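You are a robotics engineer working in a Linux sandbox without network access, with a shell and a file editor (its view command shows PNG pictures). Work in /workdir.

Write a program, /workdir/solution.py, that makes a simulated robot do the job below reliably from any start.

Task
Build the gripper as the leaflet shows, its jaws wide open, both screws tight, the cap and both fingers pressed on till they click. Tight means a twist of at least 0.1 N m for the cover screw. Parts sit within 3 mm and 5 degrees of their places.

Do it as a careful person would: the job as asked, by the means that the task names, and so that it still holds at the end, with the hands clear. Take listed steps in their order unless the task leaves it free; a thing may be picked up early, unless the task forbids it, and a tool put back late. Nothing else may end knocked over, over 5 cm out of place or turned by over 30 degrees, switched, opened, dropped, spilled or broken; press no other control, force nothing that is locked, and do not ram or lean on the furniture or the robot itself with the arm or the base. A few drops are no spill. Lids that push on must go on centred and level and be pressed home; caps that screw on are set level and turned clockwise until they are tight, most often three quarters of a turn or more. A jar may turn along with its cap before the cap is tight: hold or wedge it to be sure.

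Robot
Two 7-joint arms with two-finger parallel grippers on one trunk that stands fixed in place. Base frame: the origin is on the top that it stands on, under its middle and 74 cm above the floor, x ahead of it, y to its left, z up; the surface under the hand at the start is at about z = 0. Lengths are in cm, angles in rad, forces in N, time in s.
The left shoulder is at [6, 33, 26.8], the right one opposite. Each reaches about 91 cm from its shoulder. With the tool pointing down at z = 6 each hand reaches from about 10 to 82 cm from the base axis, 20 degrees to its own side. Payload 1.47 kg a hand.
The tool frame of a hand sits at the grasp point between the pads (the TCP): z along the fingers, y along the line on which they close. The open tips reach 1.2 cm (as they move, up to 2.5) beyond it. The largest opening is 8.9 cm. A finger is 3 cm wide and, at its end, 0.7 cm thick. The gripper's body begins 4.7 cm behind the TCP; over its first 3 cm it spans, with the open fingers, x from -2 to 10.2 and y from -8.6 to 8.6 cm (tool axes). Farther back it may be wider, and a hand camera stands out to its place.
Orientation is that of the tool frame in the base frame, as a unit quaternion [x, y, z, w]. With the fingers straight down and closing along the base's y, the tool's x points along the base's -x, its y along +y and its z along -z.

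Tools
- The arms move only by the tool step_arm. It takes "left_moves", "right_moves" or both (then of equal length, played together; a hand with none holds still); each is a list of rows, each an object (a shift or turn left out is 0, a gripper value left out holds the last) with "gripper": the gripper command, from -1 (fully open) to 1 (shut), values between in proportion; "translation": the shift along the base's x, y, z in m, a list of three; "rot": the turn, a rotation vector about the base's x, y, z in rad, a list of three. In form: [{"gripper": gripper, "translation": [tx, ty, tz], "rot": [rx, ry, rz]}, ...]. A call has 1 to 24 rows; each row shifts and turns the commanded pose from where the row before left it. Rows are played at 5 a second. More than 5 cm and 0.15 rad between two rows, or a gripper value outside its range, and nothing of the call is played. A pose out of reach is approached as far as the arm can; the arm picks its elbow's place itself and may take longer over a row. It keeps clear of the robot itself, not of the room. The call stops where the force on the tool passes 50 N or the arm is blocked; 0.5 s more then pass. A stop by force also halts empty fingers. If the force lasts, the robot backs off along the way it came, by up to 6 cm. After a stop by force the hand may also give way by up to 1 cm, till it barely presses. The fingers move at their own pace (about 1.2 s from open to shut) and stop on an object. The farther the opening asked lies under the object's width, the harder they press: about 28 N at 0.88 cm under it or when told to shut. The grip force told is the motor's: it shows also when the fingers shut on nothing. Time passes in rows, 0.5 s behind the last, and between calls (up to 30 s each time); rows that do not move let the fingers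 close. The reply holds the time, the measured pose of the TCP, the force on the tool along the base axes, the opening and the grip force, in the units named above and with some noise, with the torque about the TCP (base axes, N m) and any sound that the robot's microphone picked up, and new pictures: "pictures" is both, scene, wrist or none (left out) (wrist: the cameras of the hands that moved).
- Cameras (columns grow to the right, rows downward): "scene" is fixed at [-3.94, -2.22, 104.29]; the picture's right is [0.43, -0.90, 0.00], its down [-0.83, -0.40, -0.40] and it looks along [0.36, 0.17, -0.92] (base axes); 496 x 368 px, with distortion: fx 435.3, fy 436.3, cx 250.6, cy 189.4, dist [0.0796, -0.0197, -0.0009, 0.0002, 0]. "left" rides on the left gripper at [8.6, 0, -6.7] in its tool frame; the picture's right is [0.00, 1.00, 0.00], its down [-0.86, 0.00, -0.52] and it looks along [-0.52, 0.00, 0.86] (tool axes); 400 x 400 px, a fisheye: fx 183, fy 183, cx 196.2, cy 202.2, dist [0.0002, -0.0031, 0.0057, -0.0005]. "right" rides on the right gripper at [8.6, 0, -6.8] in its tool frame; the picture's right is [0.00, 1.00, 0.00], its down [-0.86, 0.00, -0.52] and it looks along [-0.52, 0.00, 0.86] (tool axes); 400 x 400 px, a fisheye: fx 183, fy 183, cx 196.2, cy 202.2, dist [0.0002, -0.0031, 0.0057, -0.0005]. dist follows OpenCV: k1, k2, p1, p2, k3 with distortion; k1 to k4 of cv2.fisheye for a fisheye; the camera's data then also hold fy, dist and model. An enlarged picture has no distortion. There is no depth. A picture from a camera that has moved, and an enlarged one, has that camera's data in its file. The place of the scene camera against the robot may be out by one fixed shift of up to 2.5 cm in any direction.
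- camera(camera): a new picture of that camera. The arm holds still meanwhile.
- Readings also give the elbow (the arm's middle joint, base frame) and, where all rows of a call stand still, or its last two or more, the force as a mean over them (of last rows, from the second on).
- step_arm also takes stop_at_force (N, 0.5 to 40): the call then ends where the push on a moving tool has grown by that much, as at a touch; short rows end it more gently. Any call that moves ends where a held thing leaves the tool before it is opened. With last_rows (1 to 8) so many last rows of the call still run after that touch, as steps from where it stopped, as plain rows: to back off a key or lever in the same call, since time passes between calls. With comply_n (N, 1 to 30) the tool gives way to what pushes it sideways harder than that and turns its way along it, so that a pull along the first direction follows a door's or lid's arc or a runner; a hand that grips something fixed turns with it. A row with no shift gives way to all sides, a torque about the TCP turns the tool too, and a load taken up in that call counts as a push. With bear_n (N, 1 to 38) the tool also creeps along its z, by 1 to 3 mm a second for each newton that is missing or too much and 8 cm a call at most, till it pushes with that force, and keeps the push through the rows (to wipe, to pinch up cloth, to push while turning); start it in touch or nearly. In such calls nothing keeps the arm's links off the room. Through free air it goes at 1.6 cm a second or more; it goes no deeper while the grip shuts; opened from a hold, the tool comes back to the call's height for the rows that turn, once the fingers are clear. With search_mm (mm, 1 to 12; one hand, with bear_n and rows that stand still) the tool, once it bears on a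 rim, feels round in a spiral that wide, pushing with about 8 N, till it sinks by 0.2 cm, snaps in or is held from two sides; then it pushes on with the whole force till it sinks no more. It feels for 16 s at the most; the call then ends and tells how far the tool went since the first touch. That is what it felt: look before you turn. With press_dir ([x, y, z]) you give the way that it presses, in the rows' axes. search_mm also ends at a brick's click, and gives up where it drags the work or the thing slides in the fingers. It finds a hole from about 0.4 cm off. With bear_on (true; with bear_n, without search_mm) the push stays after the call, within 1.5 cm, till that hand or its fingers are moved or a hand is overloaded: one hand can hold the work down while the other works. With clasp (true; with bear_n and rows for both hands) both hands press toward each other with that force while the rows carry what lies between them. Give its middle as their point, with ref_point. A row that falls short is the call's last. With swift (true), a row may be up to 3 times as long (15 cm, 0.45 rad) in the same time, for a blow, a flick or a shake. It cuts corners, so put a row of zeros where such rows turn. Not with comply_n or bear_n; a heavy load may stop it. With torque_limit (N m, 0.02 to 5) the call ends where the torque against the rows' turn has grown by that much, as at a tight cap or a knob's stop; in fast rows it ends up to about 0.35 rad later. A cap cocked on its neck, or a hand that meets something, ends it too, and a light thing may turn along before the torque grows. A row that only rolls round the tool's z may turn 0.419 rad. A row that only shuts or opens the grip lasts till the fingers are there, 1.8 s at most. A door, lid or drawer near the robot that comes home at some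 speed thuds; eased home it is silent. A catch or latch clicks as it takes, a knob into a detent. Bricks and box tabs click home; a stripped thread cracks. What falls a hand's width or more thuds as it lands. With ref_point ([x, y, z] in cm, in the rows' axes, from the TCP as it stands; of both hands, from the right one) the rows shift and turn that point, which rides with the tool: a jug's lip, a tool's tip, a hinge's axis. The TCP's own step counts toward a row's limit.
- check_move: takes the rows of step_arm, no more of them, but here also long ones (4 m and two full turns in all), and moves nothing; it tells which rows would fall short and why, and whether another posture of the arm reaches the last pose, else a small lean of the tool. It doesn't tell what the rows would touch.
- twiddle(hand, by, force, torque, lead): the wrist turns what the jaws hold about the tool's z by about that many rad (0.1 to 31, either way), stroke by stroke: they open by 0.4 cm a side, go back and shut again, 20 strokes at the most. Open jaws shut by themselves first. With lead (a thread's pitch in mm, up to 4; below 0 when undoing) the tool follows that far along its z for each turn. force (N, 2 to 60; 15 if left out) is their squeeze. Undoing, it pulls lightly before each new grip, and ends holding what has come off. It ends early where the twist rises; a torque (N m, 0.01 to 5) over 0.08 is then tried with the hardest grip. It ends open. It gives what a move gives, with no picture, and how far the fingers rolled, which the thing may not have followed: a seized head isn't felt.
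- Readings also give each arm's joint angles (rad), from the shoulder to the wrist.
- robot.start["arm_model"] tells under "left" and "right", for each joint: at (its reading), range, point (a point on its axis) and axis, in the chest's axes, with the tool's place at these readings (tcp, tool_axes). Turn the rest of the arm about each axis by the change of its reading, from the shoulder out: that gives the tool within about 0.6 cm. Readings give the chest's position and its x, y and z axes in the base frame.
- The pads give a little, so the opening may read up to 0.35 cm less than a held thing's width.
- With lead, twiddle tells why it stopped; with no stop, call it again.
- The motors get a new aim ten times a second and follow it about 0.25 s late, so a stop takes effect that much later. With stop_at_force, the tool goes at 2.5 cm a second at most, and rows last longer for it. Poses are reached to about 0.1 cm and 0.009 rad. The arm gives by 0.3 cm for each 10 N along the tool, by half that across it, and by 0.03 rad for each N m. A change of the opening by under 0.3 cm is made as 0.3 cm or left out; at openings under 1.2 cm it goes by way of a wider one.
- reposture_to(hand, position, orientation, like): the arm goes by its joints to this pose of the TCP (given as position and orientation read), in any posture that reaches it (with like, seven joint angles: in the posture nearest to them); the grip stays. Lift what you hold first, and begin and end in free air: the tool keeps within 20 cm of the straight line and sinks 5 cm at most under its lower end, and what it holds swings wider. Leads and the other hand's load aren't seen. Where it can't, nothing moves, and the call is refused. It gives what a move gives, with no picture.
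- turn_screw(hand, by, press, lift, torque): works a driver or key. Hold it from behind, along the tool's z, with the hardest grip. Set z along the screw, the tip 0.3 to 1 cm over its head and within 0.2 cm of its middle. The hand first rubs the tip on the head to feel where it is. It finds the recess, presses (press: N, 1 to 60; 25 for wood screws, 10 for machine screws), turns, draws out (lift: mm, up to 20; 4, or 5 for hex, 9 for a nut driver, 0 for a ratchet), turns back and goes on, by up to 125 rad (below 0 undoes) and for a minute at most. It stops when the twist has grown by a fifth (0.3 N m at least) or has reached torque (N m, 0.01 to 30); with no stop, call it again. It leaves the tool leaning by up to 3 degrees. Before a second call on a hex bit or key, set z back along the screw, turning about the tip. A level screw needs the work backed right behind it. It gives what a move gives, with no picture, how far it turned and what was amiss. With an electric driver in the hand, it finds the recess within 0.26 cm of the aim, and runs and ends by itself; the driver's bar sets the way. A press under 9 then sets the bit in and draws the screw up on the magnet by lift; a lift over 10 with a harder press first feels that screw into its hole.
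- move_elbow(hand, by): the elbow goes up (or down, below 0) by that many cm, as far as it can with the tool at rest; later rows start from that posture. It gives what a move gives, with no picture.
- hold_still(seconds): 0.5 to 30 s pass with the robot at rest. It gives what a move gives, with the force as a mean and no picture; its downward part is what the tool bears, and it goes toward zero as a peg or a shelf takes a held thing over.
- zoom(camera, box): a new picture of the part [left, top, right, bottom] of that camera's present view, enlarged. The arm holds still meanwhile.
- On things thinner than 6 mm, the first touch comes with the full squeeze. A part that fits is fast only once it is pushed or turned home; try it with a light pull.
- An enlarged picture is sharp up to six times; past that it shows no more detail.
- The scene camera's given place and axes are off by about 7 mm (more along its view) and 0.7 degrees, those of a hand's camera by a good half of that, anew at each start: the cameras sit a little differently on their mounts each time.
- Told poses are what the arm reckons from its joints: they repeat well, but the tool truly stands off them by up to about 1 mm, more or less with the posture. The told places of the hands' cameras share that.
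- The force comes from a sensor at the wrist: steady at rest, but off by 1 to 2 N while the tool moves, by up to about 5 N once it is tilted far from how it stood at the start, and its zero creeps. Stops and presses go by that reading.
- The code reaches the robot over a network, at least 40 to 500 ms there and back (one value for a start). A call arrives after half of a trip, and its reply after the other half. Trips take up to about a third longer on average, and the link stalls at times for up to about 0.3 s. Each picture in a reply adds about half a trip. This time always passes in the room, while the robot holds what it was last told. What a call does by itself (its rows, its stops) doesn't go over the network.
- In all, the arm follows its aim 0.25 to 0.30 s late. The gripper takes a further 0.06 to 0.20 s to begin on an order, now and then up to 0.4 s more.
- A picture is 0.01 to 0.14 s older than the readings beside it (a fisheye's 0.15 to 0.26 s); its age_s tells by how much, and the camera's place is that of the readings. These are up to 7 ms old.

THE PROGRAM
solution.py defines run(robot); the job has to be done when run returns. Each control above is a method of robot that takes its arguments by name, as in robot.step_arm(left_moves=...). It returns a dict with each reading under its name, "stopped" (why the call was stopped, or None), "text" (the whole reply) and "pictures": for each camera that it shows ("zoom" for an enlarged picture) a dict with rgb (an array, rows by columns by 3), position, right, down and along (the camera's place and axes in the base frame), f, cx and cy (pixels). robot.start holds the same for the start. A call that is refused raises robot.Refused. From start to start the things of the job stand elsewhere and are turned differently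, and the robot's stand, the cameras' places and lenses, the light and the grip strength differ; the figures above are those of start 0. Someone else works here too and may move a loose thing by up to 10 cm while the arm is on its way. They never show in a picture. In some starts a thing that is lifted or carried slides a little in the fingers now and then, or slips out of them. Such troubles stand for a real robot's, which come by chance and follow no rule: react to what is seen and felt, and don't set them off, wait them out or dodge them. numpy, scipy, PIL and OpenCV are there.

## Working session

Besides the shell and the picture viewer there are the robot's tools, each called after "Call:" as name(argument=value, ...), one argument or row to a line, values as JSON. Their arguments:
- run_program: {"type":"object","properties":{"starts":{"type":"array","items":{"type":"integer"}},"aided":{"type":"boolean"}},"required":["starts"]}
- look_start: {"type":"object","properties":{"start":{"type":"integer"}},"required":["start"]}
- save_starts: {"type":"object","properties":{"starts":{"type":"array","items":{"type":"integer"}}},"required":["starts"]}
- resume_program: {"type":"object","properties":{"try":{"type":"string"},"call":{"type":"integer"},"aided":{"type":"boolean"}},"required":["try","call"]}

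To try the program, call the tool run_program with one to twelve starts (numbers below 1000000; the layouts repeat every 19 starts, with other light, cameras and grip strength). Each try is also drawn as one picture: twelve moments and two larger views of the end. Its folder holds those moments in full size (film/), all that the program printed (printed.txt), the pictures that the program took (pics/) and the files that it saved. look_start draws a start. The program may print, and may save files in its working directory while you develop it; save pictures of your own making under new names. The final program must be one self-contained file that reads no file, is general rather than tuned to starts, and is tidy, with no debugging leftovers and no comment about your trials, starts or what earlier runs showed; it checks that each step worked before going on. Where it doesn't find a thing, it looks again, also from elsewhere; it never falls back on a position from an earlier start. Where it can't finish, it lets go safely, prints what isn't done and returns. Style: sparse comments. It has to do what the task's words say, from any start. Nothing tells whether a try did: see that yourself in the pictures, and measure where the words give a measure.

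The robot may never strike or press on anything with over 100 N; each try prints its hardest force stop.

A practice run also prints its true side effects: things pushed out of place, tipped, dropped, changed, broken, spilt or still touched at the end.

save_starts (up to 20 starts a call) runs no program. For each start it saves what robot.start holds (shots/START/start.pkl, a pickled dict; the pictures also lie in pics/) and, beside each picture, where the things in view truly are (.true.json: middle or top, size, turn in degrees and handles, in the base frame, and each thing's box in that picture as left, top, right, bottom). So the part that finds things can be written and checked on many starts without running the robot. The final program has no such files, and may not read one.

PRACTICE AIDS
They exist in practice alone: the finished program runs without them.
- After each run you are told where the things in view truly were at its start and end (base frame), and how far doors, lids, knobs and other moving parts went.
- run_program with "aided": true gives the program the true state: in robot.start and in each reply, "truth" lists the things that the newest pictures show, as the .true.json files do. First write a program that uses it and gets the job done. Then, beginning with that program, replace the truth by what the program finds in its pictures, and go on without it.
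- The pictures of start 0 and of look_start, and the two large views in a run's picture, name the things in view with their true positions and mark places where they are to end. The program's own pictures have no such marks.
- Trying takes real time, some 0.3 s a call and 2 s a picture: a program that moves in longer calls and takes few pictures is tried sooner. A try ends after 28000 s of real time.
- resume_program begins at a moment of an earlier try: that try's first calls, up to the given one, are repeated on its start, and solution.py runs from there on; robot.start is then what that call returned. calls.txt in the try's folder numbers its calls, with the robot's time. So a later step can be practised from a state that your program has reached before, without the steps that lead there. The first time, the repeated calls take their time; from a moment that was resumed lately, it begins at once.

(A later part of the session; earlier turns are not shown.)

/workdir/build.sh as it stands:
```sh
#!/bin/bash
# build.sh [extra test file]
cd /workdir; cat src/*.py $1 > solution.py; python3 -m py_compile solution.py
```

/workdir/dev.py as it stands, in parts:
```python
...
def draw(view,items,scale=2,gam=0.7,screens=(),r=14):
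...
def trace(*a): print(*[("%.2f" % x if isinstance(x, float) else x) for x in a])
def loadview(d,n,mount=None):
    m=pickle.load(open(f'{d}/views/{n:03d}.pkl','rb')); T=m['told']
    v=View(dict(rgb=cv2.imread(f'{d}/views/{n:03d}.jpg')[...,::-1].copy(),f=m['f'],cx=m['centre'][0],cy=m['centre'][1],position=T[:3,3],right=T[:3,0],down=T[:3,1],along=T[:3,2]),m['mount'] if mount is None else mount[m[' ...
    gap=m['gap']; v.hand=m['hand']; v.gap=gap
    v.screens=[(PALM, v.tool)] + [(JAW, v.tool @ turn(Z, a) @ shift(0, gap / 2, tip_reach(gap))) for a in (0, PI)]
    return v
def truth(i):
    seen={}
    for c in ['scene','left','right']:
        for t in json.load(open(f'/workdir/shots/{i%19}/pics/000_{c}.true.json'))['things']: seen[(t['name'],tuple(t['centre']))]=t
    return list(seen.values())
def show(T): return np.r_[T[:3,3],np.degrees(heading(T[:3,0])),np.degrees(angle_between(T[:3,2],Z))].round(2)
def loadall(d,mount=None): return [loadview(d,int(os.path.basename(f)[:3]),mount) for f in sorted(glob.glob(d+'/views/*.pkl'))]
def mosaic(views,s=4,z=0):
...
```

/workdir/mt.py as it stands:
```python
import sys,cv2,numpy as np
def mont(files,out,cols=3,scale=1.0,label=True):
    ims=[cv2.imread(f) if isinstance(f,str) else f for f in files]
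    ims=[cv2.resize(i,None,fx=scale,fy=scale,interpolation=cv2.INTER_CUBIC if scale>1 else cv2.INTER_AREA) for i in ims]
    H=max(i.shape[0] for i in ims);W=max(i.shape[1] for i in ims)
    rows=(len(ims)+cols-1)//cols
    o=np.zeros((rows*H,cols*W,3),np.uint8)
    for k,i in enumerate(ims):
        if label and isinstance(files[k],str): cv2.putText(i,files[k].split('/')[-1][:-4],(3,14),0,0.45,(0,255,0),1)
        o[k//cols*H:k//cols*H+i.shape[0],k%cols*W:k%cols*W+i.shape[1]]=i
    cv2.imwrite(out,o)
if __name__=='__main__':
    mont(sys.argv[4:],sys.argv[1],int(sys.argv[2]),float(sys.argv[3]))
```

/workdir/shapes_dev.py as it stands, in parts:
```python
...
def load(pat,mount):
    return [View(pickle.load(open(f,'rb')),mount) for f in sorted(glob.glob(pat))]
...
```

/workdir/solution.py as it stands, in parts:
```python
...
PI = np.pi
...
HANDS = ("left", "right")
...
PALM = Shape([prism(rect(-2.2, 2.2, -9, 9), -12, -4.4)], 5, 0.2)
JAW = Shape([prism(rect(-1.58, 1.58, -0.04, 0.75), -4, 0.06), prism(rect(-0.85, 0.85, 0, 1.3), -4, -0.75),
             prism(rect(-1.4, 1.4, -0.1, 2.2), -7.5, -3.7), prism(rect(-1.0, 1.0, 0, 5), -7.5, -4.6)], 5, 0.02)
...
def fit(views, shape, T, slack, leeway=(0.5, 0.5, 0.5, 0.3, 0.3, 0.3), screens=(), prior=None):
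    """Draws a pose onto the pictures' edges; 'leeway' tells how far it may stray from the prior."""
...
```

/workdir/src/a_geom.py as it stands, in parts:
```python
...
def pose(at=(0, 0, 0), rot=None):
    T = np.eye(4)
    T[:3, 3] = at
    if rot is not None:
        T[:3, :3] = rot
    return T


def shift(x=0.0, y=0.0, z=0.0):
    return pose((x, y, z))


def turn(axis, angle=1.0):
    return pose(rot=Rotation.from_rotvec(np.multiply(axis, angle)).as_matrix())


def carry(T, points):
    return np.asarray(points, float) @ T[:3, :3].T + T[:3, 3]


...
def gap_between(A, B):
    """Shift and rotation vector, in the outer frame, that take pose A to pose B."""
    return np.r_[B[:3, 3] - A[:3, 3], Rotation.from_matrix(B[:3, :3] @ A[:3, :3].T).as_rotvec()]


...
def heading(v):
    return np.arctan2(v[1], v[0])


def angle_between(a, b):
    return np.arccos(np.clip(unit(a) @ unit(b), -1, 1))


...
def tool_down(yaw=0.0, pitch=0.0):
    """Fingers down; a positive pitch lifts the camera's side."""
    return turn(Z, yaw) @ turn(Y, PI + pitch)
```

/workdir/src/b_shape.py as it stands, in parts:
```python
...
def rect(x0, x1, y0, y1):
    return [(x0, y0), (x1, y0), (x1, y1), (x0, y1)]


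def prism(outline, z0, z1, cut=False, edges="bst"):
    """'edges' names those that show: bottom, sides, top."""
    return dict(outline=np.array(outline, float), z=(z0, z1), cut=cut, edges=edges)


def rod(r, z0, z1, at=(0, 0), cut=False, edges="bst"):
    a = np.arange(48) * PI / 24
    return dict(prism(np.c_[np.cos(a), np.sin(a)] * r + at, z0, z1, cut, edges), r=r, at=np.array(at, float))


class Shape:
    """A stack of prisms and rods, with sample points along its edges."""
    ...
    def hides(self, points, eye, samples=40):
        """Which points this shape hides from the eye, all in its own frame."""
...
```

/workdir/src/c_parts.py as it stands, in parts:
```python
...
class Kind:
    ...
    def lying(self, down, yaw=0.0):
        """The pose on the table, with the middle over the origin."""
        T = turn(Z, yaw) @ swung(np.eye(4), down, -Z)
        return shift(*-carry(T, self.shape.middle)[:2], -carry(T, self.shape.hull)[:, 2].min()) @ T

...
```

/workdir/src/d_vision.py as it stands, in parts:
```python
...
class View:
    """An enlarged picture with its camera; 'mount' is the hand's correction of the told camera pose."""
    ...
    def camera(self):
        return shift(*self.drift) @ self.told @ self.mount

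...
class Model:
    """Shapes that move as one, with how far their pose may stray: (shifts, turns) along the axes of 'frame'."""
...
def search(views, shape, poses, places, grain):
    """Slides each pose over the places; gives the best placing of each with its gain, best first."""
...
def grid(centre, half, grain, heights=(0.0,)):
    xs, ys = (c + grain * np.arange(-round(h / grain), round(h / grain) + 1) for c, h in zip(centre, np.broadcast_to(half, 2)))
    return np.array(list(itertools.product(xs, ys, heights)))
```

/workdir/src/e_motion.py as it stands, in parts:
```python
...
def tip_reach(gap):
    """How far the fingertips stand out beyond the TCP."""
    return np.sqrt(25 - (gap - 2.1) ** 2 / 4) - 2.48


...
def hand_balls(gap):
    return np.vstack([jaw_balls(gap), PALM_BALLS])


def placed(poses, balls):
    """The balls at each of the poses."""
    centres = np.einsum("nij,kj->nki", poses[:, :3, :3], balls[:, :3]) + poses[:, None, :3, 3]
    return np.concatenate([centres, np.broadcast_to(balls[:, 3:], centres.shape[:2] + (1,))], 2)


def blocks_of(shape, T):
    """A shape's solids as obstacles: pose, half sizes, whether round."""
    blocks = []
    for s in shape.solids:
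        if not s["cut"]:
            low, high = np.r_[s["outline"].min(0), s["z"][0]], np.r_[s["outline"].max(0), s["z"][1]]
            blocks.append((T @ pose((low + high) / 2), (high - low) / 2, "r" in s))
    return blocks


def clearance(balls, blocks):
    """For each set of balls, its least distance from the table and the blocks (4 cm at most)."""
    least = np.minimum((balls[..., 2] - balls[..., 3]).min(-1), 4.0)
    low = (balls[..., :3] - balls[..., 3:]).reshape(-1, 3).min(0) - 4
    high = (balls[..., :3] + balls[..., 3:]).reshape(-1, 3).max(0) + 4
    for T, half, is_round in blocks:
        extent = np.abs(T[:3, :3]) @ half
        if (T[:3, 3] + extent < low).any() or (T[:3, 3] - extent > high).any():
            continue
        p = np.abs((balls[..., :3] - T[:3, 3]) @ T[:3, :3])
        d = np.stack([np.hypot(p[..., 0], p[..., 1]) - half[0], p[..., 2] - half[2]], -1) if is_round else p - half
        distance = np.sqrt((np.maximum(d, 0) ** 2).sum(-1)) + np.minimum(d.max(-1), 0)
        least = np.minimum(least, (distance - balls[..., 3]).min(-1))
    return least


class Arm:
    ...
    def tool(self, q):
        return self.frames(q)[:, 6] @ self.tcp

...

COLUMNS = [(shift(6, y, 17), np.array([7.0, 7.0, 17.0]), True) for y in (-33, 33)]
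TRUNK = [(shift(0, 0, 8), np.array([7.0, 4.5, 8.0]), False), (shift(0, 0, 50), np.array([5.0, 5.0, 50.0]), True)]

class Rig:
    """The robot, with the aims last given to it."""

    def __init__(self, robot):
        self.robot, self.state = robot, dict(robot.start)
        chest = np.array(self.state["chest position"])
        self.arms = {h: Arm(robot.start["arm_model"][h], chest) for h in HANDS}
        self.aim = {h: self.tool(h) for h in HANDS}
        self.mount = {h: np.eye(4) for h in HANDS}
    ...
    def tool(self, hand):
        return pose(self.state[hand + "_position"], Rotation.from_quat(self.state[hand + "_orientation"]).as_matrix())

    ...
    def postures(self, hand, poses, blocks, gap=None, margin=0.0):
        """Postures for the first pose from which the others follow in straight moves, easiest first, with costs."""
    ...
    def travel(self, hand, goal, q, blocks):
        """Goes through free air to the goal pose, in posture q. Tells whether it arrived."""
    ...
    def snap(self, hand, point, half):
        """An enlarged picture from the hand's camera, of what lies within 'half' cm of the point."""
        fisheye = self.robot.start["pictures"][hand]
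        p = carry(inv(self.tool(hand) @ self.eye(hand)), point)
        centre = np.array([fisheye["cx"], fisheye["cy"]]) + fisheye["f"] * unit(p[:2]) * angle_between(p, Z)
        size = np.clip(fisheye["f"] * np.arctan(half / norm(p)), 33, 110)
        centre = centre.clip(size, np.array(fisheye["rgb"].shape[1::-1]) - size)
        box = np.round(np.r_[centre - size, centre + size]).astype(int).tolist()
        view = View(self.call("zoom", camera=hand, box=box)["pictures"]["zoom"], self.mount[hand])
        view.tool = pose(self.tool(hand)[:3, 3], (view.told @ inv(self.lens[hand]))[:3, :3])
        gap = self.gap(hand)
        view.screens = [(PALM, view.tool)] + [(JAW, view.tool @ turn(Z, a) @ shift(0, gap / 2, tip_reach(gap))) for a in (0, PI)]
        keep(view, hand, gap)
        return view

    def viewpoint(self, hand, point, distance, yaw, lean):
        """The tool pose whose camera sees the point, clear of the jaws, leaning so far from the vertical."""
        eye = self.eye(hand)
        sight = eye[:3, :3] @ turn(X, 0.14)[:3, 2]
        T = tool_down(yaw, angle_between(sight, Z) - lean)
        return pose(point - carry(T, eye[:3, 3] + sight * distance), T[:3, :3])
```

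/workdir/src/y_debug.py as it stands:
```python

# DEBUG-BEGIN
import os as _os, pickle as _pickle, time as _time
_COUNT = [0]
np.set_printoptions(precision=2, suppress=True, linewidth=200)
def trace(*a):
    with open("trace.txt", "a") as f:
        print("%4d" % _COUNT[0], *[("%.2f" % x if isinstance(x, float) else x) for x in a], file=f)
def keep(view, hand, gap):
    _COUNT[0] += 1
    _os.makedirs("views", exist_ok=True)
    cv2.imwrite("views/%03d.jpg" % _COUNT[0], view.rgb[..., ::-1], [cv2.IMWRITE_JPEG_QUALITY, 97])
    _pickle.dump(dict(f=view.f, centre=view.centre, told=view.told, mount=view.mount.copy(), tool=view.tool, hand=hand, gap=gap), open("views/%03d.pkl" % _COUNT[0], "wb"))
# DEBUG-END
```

```bash
cd /workdir && python3 - <<'E'
s=open('src/e_motion.py').read()
a=s.index('def blocks_of('); b=s.index('def clearance(')
s=s[:a]+'''def block(x0, x1, y0, y1, z0, z1):
    low, high = np.array([x0, y0, z0], float), np.array([x1, y1, z1], float)
    return pose((low + high) / 2), (high - low) / 2, False


def blocks_of(solids, T):
    """Solids as obstacles: pose, half sizes, whether round."""
    blocks = []
    for s in solids:
        if not s["cut"]:
            low, high = np.r_[s["outline"].min(0), s["z"][0]], np.r_[s["outline"].max(0), s["z"][1]]
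            blocks.append((T @ pose((low + high) / 2), (high - low) / 2, "r" in s))
    return blocks


'''+s[b:]
a=s.index('COLUMNS = '); b=s.index('class Rig')
s=s[:a]+'''COLUMN = Shape([rod(6.4, 0, 1.3), rod(4.9, 1.3, 15), rod(6.8, 15, 34)], 5, 0.2)
STAND = Shape([rod(5.6, 0, 10), prism(rect(-9, 6.5, -3.2, 3.2), 9, 13), rod(3.5, 13, 100, (-2, 0))], 5, 0.2)
ROBOT = [(COLUMN, shift(6, -33)), (COLUMN, shift(6, 33)), (STAND, np.eye(4))]
COLUMNS = [b for shape, T in ROBOT[:2] for b in blocks_of(shape.solids, T)]
TRUNK = blocks_of(STAND.solids, np.eye(4))


'''+s[b:]
s=s.replace('''        view.tool = pose(self.tool(hand)[:3, 3], (view.told @ inv(self.lens[hand]))[:3, :3])
        gap = self.gap(hand)
        view.screens = [(PALM, view.tool)] + [(JAW, view.tool @ turn(Z, a) @ shift(0, gap / 2, tip_reach(gap))) for a in (0, PI)]
        keep(view, hand, gap)
        return view

    def viewpoint(self, hand, point, distance, yaw, lean):
''','''        view.screens = ROBOT + [screen for h in HANDS for screen in hand_screens(self.tool(h), self.gap(h))]
        keep(view, self, hand)
        return view

    def viewpoint(self, hand, point, distance, yaw, lean, above=0.14):
''').replace("turn(X, 0.14)[:3, 2]","turn(X, above)[:3, 2]")
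s=s.replace('''def placed(poses, balls):''','''def hand_screens(tool, gap):
    return [(PALM, tool)] + [(JAW, tool @ turn(Z, a) @ shift(0, gap / 2, tip_reach(gap))) for a in (0, PI)]


def placed(poses, balls):''')
open('src/e_motion.py','w').write(s)
s=open('src/y_debug.py').read()
s=s.replace("def keep(view, hand, gap):","def keep(view, rig, hand):").replace("tool=view.tool, hand=hand, gap=gap)","tools=[(rig.tool(h), rig.gap(h)) for h in HANDS], hand=hand)")
open('src/y_debug.py','w').write(s)
s=open('dev.py').read()
a=s.index('def loadview('); b=s.index('def truth(')
s=s[:a]+'''def loadview(d,n,mount=None):
    m=pickle.load(open(f'{d}/views/{n:03d}.pkl','rb')); T=m['told']
    v=View(dict(rgb=cv2.imread(f'{d}/views/{n:03d}.jpg')[...,::-1].copy(),f=m['f'],cx=m['centre'][0],cy=m['centre'][1],position=T[:3,3],right=T[:3,0],down=T[:3,1],along=T[:3,2]),m['mount'] if mount is None else mount[m['hand']])
    v.hand=m['hand']; v.tools=m['tools'] if 'tools' in m else [(m['tool'],m['gap'])]
    v.screens=ROBOT+[s for T,g in v.tools for s in hand_screens(T,g)]
    return v
'''+s[b:]
open('dev.py','w').write(s)
E
cat > src/f_scene.py <<'E'

# ---------------------------------------------------------------- what lies where

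FREE = (1.0, 1.0, 1.0, 0.5, 0.5, 0.5)
FLAT = (1.0, 1.0, 0.05, 0.004, 0.004, 0.3)


def other(hand):
    return HANDS[hand == "left"]


class Thing:
    def __init__(self, kind, T):
        self.kind, self.T = kind, T

    @property
    def middle(self):
        return carry(self.T, self.kind.shape.middle)


class Scene:
    """The things found so far, and the looking for them."""

    def __init__(self, rig):
        self.rig, self.things = rig, []

    def one(self, kind):
        return next((t for t in self.things if t.kind is kind), None)

    def blocks(self, without=()):
        leaflet = self.one(LEAFLET)
        if leaflet is None:
            return [block(0, 60, -100, 100, 0, 12), block(42, 60, -100, 100, 0, 27), block(56, 90, -100, 100, 0, 100)]
        foot, ys = leaflet.T[:3, 3], [t.middle[1] for t in self.things]
        upright = pose(foot, turn(Z, heading(leaflet.T[:3, 0]))[:3, :3])
        found = blocks_of([prism(rect(-21, 21, 13, 19.5), 0, 24), prism(rect(-21, 21, 6.5, 13), 0, 11)], upright)
        found += [block(foot[0] + 20, 150, -150, 150, 0, 100), block(20, 90, max(max(ys) + 20, foot[1] + 58), 150, 0, 27)]
        return found + [b for t in self.things if t not in without for b in blocks_of(t.kind.bulk, t.T)]

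    def screens(self, without=()):
        return [(t.kind.shape, t.T) for t in self.things if t not in without and t.kind not in (BOARD, TRAY)]

    # ---- getting pictures

    def go_first(self, hand, poses, blocks, gap=None):
        """Travels to the easiest of the first few poses that the arm can take."""
        ranked = []
        for rank, T in poses:
            ranked += [(rank + cost, T, q) for cost, q in self.rig.postures(hand, [T], blocks, gap, 0.7)[:2]]
            if len(ranked) >= 7:
                break
        return any(self.rig.travel(hand, T, q, blocks) for _, T, q in sorted(ranked, key=lambda r: r[0])[:5])

    def park(self, hand):
        side, foot = (1 if hand == "left" else -1), self.rig.arms[hand].foot
        poses = [(0.2 * k, pose(foot) @ turn(Z, side * swing) @ shift(32, 0, 42) @ tool_down(PI + twist))
                 for k, swing in enumerate((0.9, 0.6, 1.2)) for twist in (0, -1.5, 1.5)]
        return norm((self.rig.tool(hand) - poses[0][1])[:3, 3]) < 2 or self.go_first(hand, poses, self.blocks())

    def look(self, hand, point, half, distance, leans, earlier=(), target=()):
        """A picture of the point from a side that the earlier ones don't show, or None."""
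        rig, blocks = self.rig, self.blocks()
        choices = [(0.3 * i + 0.5 * j, rig.viewpoint(hand, point, distance * far, yaw, lean))
                   for i, lean in enumerate(leans) for j, far in enumerate((1, 1.3, 1.7, 2.2)) for yaw in np.arange(12) * PI / 6]
        tools = np.array([T for _, T in choices])
        free = clearance(placed(tools, hand_balls(rig.gap(hand))), blocks + COLUMNS + TRUNK) > 1.5
        eyes = (tools @ rig.eye(hand))[:, :3, 3]
        for shape, T in ROBOT + self.screens(target):
            back = inv(T)
            for off in np.array([X, -X, Y, -Y]) * min(1.0, half / 3):
                free &= ~shape.hides(np.tile(carry(back, point + off), (len(eyes), 1)), carry(back, eyes))
        poses = []
        for (rank, T), eye in zip(itertools.compress(choices, free), eyes[free]):
            apart = min([angle_between(eye - point, v.camera[:3, 3] - point) for v in earlier] + [0.8])
            poses.append((rank + 5 * (0.8 - apart) + 0.25 * norm(gap_between(rig.tool(hand), T)[3:]), T))
        if self.go_first(hand, sorted(poses, key=lambda p: p[0]), blocks):
            return rig.snap(hand, point, half)
        return None

    def sweep(self, hand, y, x=36.0):
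        """Three pictures of a strip of the table, from high above it."""
        rig = self.rig
        poses = [(0, rig.viewpoint(hand, np.array([x, y, 0]), 43, yaw, 0, 0.33)) for yaw in (-PI / 2, PI / 2)]
        if not self.go_first(hand, poses, self.blocks()):
            return []
        return [rig.snap(hand, np.array([at, y, 0]), 15.5) for at in (13, 36, 58)]

    def overview(self, hand, y):
        """A wide picture toward the back of the table."""
        point = np.array([56, y, 11])
        poses = [(0, self.rig.viewpoint(hand, point, 48, yaw, lean)) for yaw, lean in ((0, 0.75), (0.3, 0.7), (-0.3, 0.7), (0, 0.6))]
        return [self.rig.snap(hand, point, 33)] if self.go_first(hand, poses, self.blocks()) else []

    # ---- the big things

    def find_big(self, views, kind, places, grain, yaws, without=()):
        best = None
        poses = [kind.lying(kind.downs[0], yaw) for yaw in yaws]
        for _, T in search(views, kind.shape, poses, places, grain)[:3]:
            model = Model(kind.shape, T, FLAT)
            fit(views, [model], 2 * grain, self.screens(without), wobble=0.3)
            best = model if best is None or model.gain > best.gain else best
        trace("big", kind.name, show(best.T), best.share, best.gain)
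        return best

    def calibrate(self, hand):
        body, views = self.one(BODY), []
        for distance, lean in ((24, 0.15), (17, 0.85), (17, 0.85), (20, 0.7), (17, 0.3), (24, 0.85)):
            view = self.look(hand, body.middle + 1.5 * Z, 8, distance, (lean, 0.55), views, [body])
            views += [view] if view else []
        model = Model(BODY.shape, body.T, FLAT)
        for slack, wobble in ((1.0, 0.3), (0.3, 0.1), (0.1, 0.05)):
            drifted = fit(views, [model], slack, wobble=wobble, calibrate=True)
        trace("calibrate", hand, len(views), gap_between(np.eye(4), self.rig.mount[hand]) * (1, 1, 1, 57, 57, 57), show(model.T), model.share, np.array([v.drift for v in drifted]).ravel())
        body.T = model.T

E
cat >> src/y_debug.py <<'E'
E
python3 - <<'E'
s=open('/workdir/src/y_debug.py').read()
s=s.replace("# DEBUG-END","def show(T): return np.r_[T[:3,3],np.degrees(heading(T[:3,0])),np.degrees(angle_between(T[:3,2],Z))].round(2)\n# DEBUG-END")
open('/workdir/src/y_debug.py','w').write(s)
E
cat > x2.py <<'E'
def run(robot):
    rig=Rig(robot); sc=Scene(rig); views=[]; wide=[]
    sc.park('left')
    for h,s in (('right',-1),('left',1)):
        wide+=sc.overview(h,s*14)
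        for y in (9,27,45,61): views+=sc.sweep(h,s*y)
        sc.park(h)
    m=sc.find_big(wide,LEAFLET,grid((58,0),(16,45),1.2),1.2,np.arange(-3,4)*0.07-PI/2)
    sc.things.append(Thing(LEAFLET,m.T))
    m=sc.find_big(views,BODY,grid((32,0),(20,45),0.6),0.6,np.arange(24)*PI/24)
    sc.things.append(Thing(BODY,m.T))
    for h in HANDS:
        sc.calibrate(h); sc.park(h)
    _pickle.dump(rig.mount,open('mounts.pkl','wb'))
    trace('cpu',_time.process_time())
E
./build.sh x2.py
```

```text
(no output)
```

Call:
run_program(
  starts=[0,2,8],
)

```text
start 0: the program ran to its end; ended at 100 s after 74 calls; force stops 0; side effects: none; picture: runs/012_start0/film.png
truly, at the start (base frame, cm): gripper body middle [32.1, 8.5, 4.4], turned -102.0 degrees; toothed slide middle [29.8, 42.0, 2.6], turned -90.0 degrees; red finger pad middle [44.1, 18.5, 1.6], turned -158.0 degrees; toothed slide middle [21.5, 38.0, 2.2], turned -11.0 degrees; red finger pad middle [63.6, 38.5, 1.6], turned 138.0 degrees; brass pinion middle [14.6, -6.0, 1.3], turned -56.0 degrees; blue slotted cover middle [35.3, -13.5, 1.3], turned -90.0 degrees; flanged bush middle [34.9, -33.5, 0.8], turned 73.0 degrees; gripper finger middle [30.0, 22.2, 1.1], turned -112.0 degrees; gripper finger middle [41.9, 31.9, 1.9], turned -12.0 degrees; yellow shaft cap middle [22.3, 2.4, 0.7], turned 144.0 degrees; cover screw middle [41.4, 5.0, 0.4], turned 129.0 degrees; cover screw middle [22.6, 6.4, 0.4], turned -37.0 degrees; gripper leaflet middle [62.3, 7.4, 13.3], turned -90.0 degrees; cross screwdriver middle [44.3, -16.5, 2.4], turned -90.0 degrees; jaw board middle [36.8, 36.5, 0.5], turned -90.0 degrees
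truly, at the end (base frame, cm): gripper body middle [32.1, 8.5, 4.4], turned -102.0 degrees; toothed slide middle [29.8, 42.0, 2.6], turned -90.0 degrees; red finger pad middle [44.1, 18.5, 1.6], turned -158.0 degrees; toothed slide middle [21.5, 38.0, 2.2], turned -11.0 degrees; red finger pad middle [63.6, 38.5, 1.6], turned 138.0 degrees; brass pinion middle [14.6, -6.0, 1.3], turned -56.0 degrees; blue slotted cover middle [35.3, -13.5, 1.3], turned -90.0 degrees; flanged bush middle [34.9, -33.5, 0.8], turned 73.0 degrees; gripper finger middle [30.0, 22.2, 1.1], turned -112.0 degrees; gripper finger middle [41.9, 31.9, 1.9], turned -12.0 degrees; yellow shaft cap middle [22.3, 2.4, 0.7], turned 144.0 degrees; cover screw middle [41.4, 5.0, 0.4], turned 129.0 degrees; cover screw middle [22.6, 6.4, 0.4], turned -37.0 degrees

start 2: the program ran to its end; ended at 94 s after 77 calls; force stops 0; side effects: none; picture: runs/012_start2/film.png
truly, at the start (base frame, cm): gripper body middle [23.7, 8.4, 4.4], turned -92.0 degrees; toothed slide middle [20.1, 37.4, 2.6], turned -91.0 degrees; red finger pad middle [10.9, 10.1, 1.6], turned -5.0 degrees; toothed slide middle [19.1, 48.8, 1.7], turned -130.0 degrees; red finger pad middle [33.5, 13.7, 1.6], turned 63.0 degrees; brass pinion middle [29.0, -5.1, 1.3], turned -102.0 degrees; blue slotted cover middle [25.3, -18.5, 1.3], turned -90.0 degrees; flanged bush middle [34.2, 0.4, 0.8], turned 77.0 degrees; gripper finger middle [30.1, 25.7, 1.9], turned -126.0 degrees; gripper finger middle [39.7, 9.7, 1.0], turned -102.0 degrees; yellow shaft cap middle [12.2, -39.7, 0.7], turned -121.0 degrees; cover screw middle [22.2, -33.9, 0.8], turned -113.0 degrees; cover screw middle [22.2,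 -42.6, 0.4], turned -170.0 degrees; gripper leaflet middle [52.3, 5.0, 13.3], turned -90.0 degrees; jaw board middle [27.0, 31.8, 0.5], turned -91.0 degrees; cross screwdriver middle [34.3, -21.5, 2.4], turned -90.0 degrees
truly, at the end (base frame, cm): gripper body middle [23.7, 8.4, 4.4], turned -92.0 degrees; toothed slide middle [20.1, 37.4, 2.6], turned -91.0 degrees; red finger pad middle [10.9, 10.1, 1.6], turned -5.0 degrees; toothed slide middle [19.1, 48.8, 1.7], turned -130.0 degrees; red finger pad middle [33.5, 13.7, 1.6], turned 63.0 degrees; brass pinion middle [29.0, -5.1, 1.3], turned -102.0 degrees; blue slotted cover middle [25.3, -18.5, 1.3], turned -90.0 degrees; flanged bush middle [34.2, 0.4, 0.8], turned 77.0 degrees; gripper finger middle [30.1, 25.7, 1.9], turned -126.0 degrees; gripper finger middle [39.7, 9.7, 1.0], turned -102.0 degrees; yellow shaft cap middle [12.2, -39.7, 0.7], turned -121.0 degrees

start 8: the program ran to its end; ended at 94 s after 77 calls; force stops 0; side effects: none; picture: runs/012_start8/film.png
truly, at the start (base frame, cm): gripper body middle [37.5, -22.3, 4.4], turned -92.0 degrees; toothed slide middle [29.8, 12.0, 2.6], turned -90.0 degrees; red finger pad middle [38.8, -11.8, 1.6], turned -134.0 degrees; toothed slide middle [11.3, 2.1, 1.7], turned 87.0 degrees; red finger pad middle [37.4, 18.4, 2.5], turned -71.0 degrees; brass pinion middle [22.9, -54.5, 1.9], turned -114.0 degrees; blue slotted cover middle [35.3, -43.5, 1.3], turned -90.0 degrees; flanged bush middle [39.9, -54.0, 1.7], turned 99.0 degrees; gripper finger middle [19.9, -15.0, 1.0], turned 145.0 degrees; gripper finger middle [21.1, -4.6, 1.0], turned -118.0 degrees; yellow shaft cap middle [20.4, -62.4, 0.7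], turned 114.0 degrees; cover screw middle [28.6, -27.3, 0.4], turned -17.0 degrees; cover screw middle [15.9, -55.6, 0.4], turned 64.0 degrees; jaw board middle [36.8, 6.5, 0.5], turned -90.0 degrees; gripper leaflet middle [61.5, -20.7, 13.3], turned -90.0 degrees; cover board middle [36.8, -46.5, 0.9], turned -90.0 degrees
truly, at the end (base frame, cm): gripper body middle [37.5, -22.3, 4.4], turned -92.0 degrees; toothed slide middle [29.8, 12.0, 2.6], turned -90.0 degrees; red finger pad middle [38.8, -11.8, 1.6], turned -134.0 degrees; toothed slide middle [11.3, 2.1, 1.7], turned 87.0 degrees; red finger pad middle [37.4, 18.4, 2.5], turned -71.0 degrees; brass pinion middle [22.9, -54.5, 1.9], turned -114.0 degrees; blue slotted cover middle [35.3, -43.5, 1.3], turned -90.0 degrees; flanged bush middle [39.9, -54.0, 1.7], turned 99.0 degrees; gripper finger middle [19.9, -15.0, 1.0], turned 145.0 degrees; gripper finger middle [21.1, -4.6, 1.0], turned -118.0 degrees; yellow shaft cap middle [20.4, -62.4, 0.7], turned 114.0 degrees; cover screw middle [28.6, -27.3, 0.4], turned -17.0 degrees; cover screw middle [15.9, -55.6, 0.4], turned 64.0 degrees; hose chart middle [46.7, 72.0, 13.3], turned -90.0 degrees; air test panel middle [26.3, 72.0, 2.1], turned -90.0 degrees; cover board middle [36.8, -46.5, 0.9], turned -90.0 degrees
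```

```bash
cd /workdir && grep -hv travel runs/012_start*/trace.txt | cut -c1-260; python3 - <<'E'
from dev import *
V=loadall('runs/012_start2')
mont([v.rgb[...,::-1] for v in V],'v/a.png',8,0.6)
E
```

```text
  26 big leaflet [ 53.18   7.41   0.12 -90.23  60.14] 0.88 136.15
  26 big body [32.39  8.23 -0.04 77.98  0.07] 0.88 117.90
  32 calibrate left 6 [-0.22  0.12 -0.96 -0.42 -0.06 -0.09] [32.14  8.36 -0.04 78.09  0.12] 0.53 [ 0.01 -0.06 -0.01  0.05  0.08 -0.03 -0.03  0.03  0.05  0.01 -0.   -0.06 -0.06 -0.02  0.02  0.01 -0.03  0.03]
  38 calibrate right 6 [-0.24 -0.24 -0.8  -0.12  0.08  0.08] [32.17  8.42 -0.03 77.75  0.15] 0.82 [-0.02  0.02 -0.02 -0.    0.01  0.01  0.    0.    0.01  0.   -0.02  0.05 -0.    0.01 -0.    0.01 -0.02 -0.04]
  38 cpu 7.13
  26 big leaflet [ 42.73   4.92   0.15 -90.1   60.29] 0.91 141.08
  26 big body [ 26.64 -18.77  -0.    89.57   0.11] 0.47 48.97
  30 refused left [ 1.24  0.43 -0.01  1.69 -0.12  1.12 -0.81] it found no way there; nothing moved
  31 refused left [ 1.18  0.49  0.03  1.52 -0.04  1.23 -1.66] it found no way there; nothing moved
  32 calibrate left 6 [ 0.01 -0.19 -0.12  0.18  0.09 -0.04] [ 26.69 -18.45   0.    89.96   0.26] 0.19 [-0.01  0.    0.01  0.03 -0.01 -0.03 -0.04 -0.    0.02  0.01 -0.02 -0.01 -0.01  0.01  0.    0.03  0.02  0.01]
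  38 calibrate right 6 [-0.1   0.06  0.09 -0.1   0.02  0.07] [ 26.51 -18.54   0.01  89.52   0.31] 0.11 [ 0.01 -0.02  0.01  0.01  0.02 -0.01 -0.01 -0.01  0.01  0.02  0.02 -0.01 -0.02 -0.01  0.01 -0.02 -0.01 -0.02]
  38 cpu 5.90
  26 big leaflet [ 51.64 -20.79   0.15 -90.25  60.24] 0.94 129.37
  26 big body [ 37.39 -22.45   0.02  88.25   0.16] 0.93 100.75
  32 calibrate left 6 [-0.01  0.    0.59  0.06 -0.01 -0.11] [ 37.34 -22.45   0.03  88.51   0.04] 0.52 [-0.03 -0.02  0.02  0.    0.05 -0.03 -0.01 -0.03  0.01 -0.06  0.05 -0.05  0.03  0.01  0.05  0.06 -0.06 -0.01]
  38 calibrate right 6 [-0.07 -0.03  0.33 -0.11  0.1  -0.19] [ 37.44 -22.34   0.03  88.5    0.03] 0.84 [-0.01 -0.02 -0.02  0.04 -0.01  0.05  0.03 -0.02 -0.04 -0.04 -0.03 -0.05 -0.01  0.01  0.    0.    0.06  0.06]
  38 cpu 7.21
```

View /workdir/v/a.png

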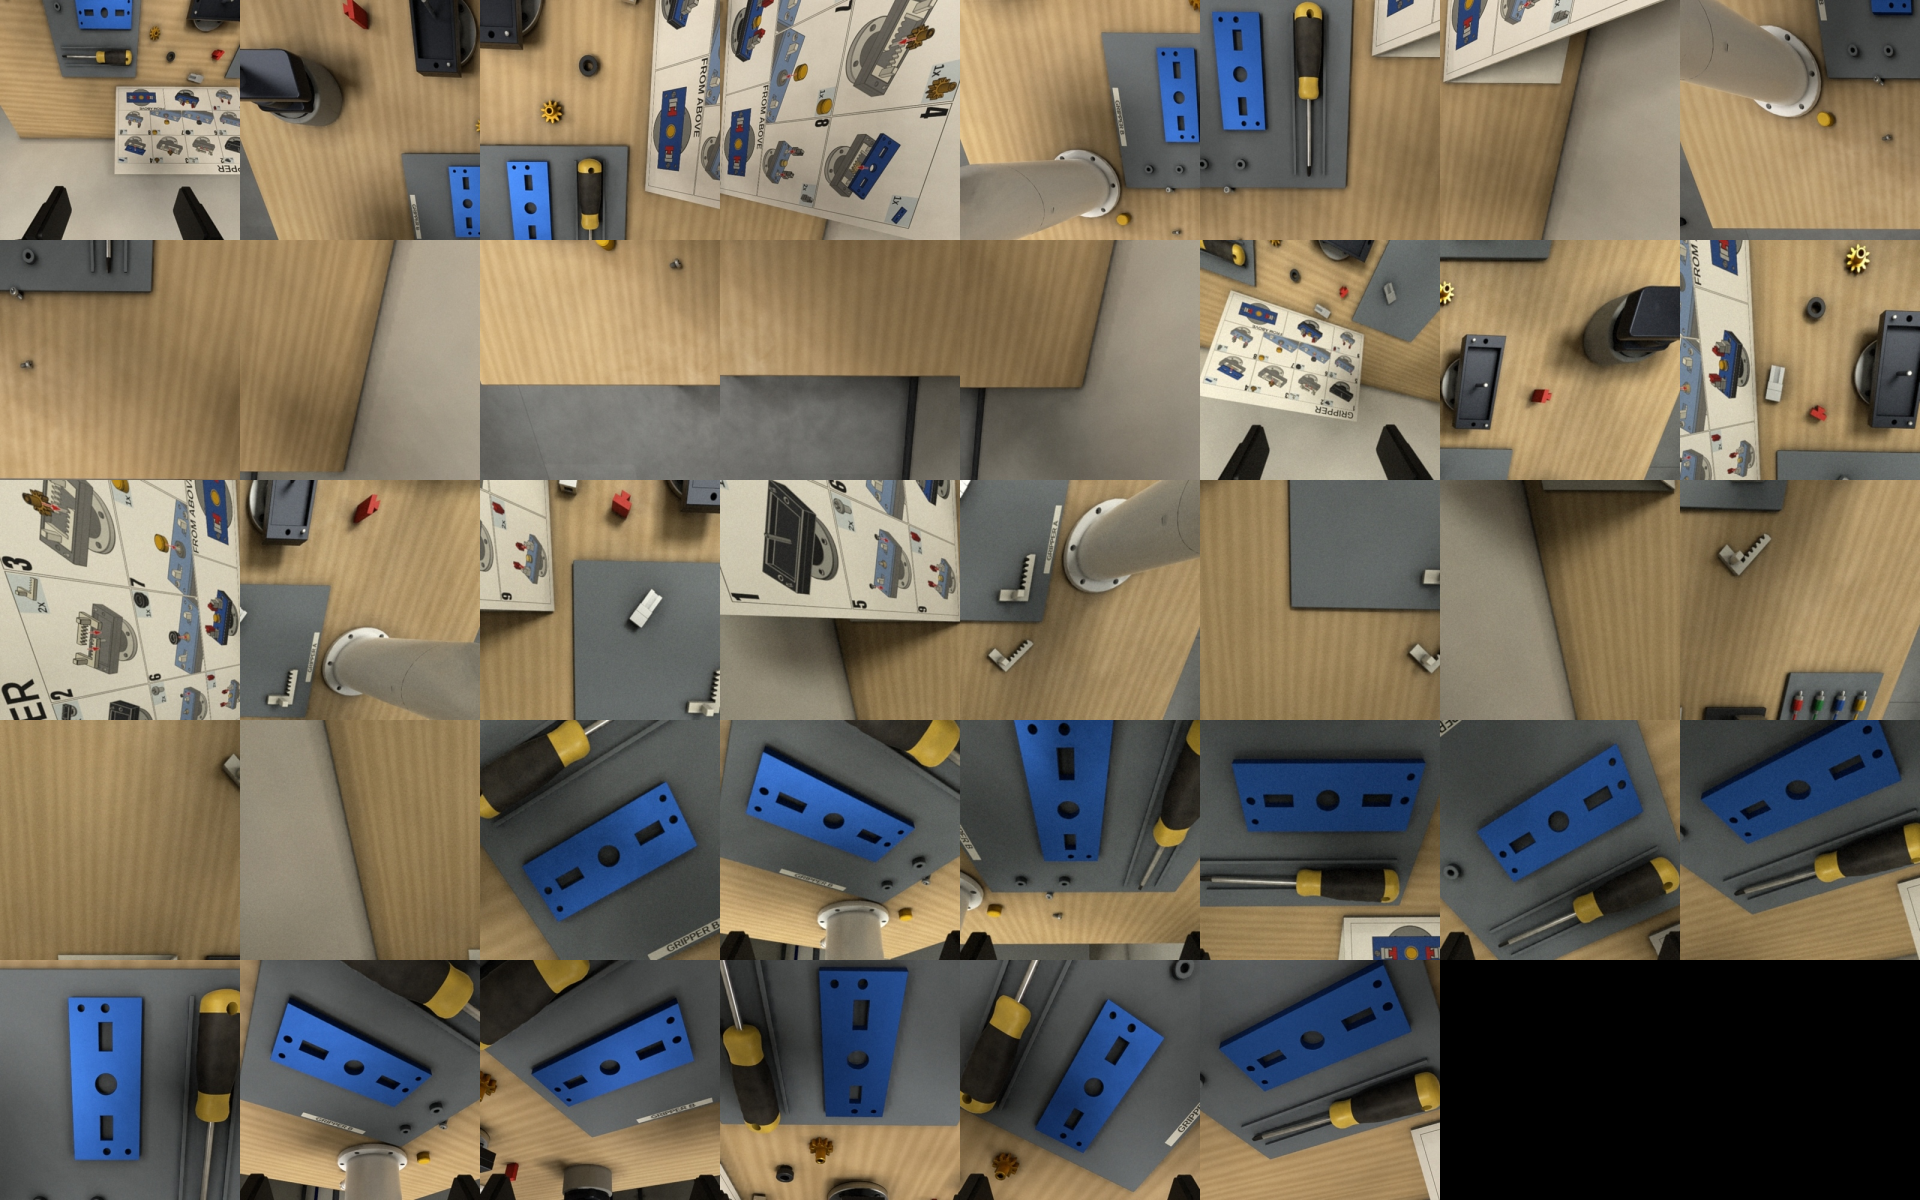

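```bash
cd /workdir && cat > t2.py <<'E'
from dev import *
d='runs/012_start0'
M=pickle.load(open(d+'/mounts.pkl','rb'))
V=[loadview(d,n,M) for n in range(27,33)]
m=Model(BODY.shape,shift(32.14,8.4,0)@turn(Z,np.radians(78)),FLAT)
W=fit(V,[m],0.1)
print(m.share)
mont([draw(v,m.placed(),1.5) for v in W],'v/a.png',3)
E
python3 t2.py
```

```text
0.5196889281767001
```

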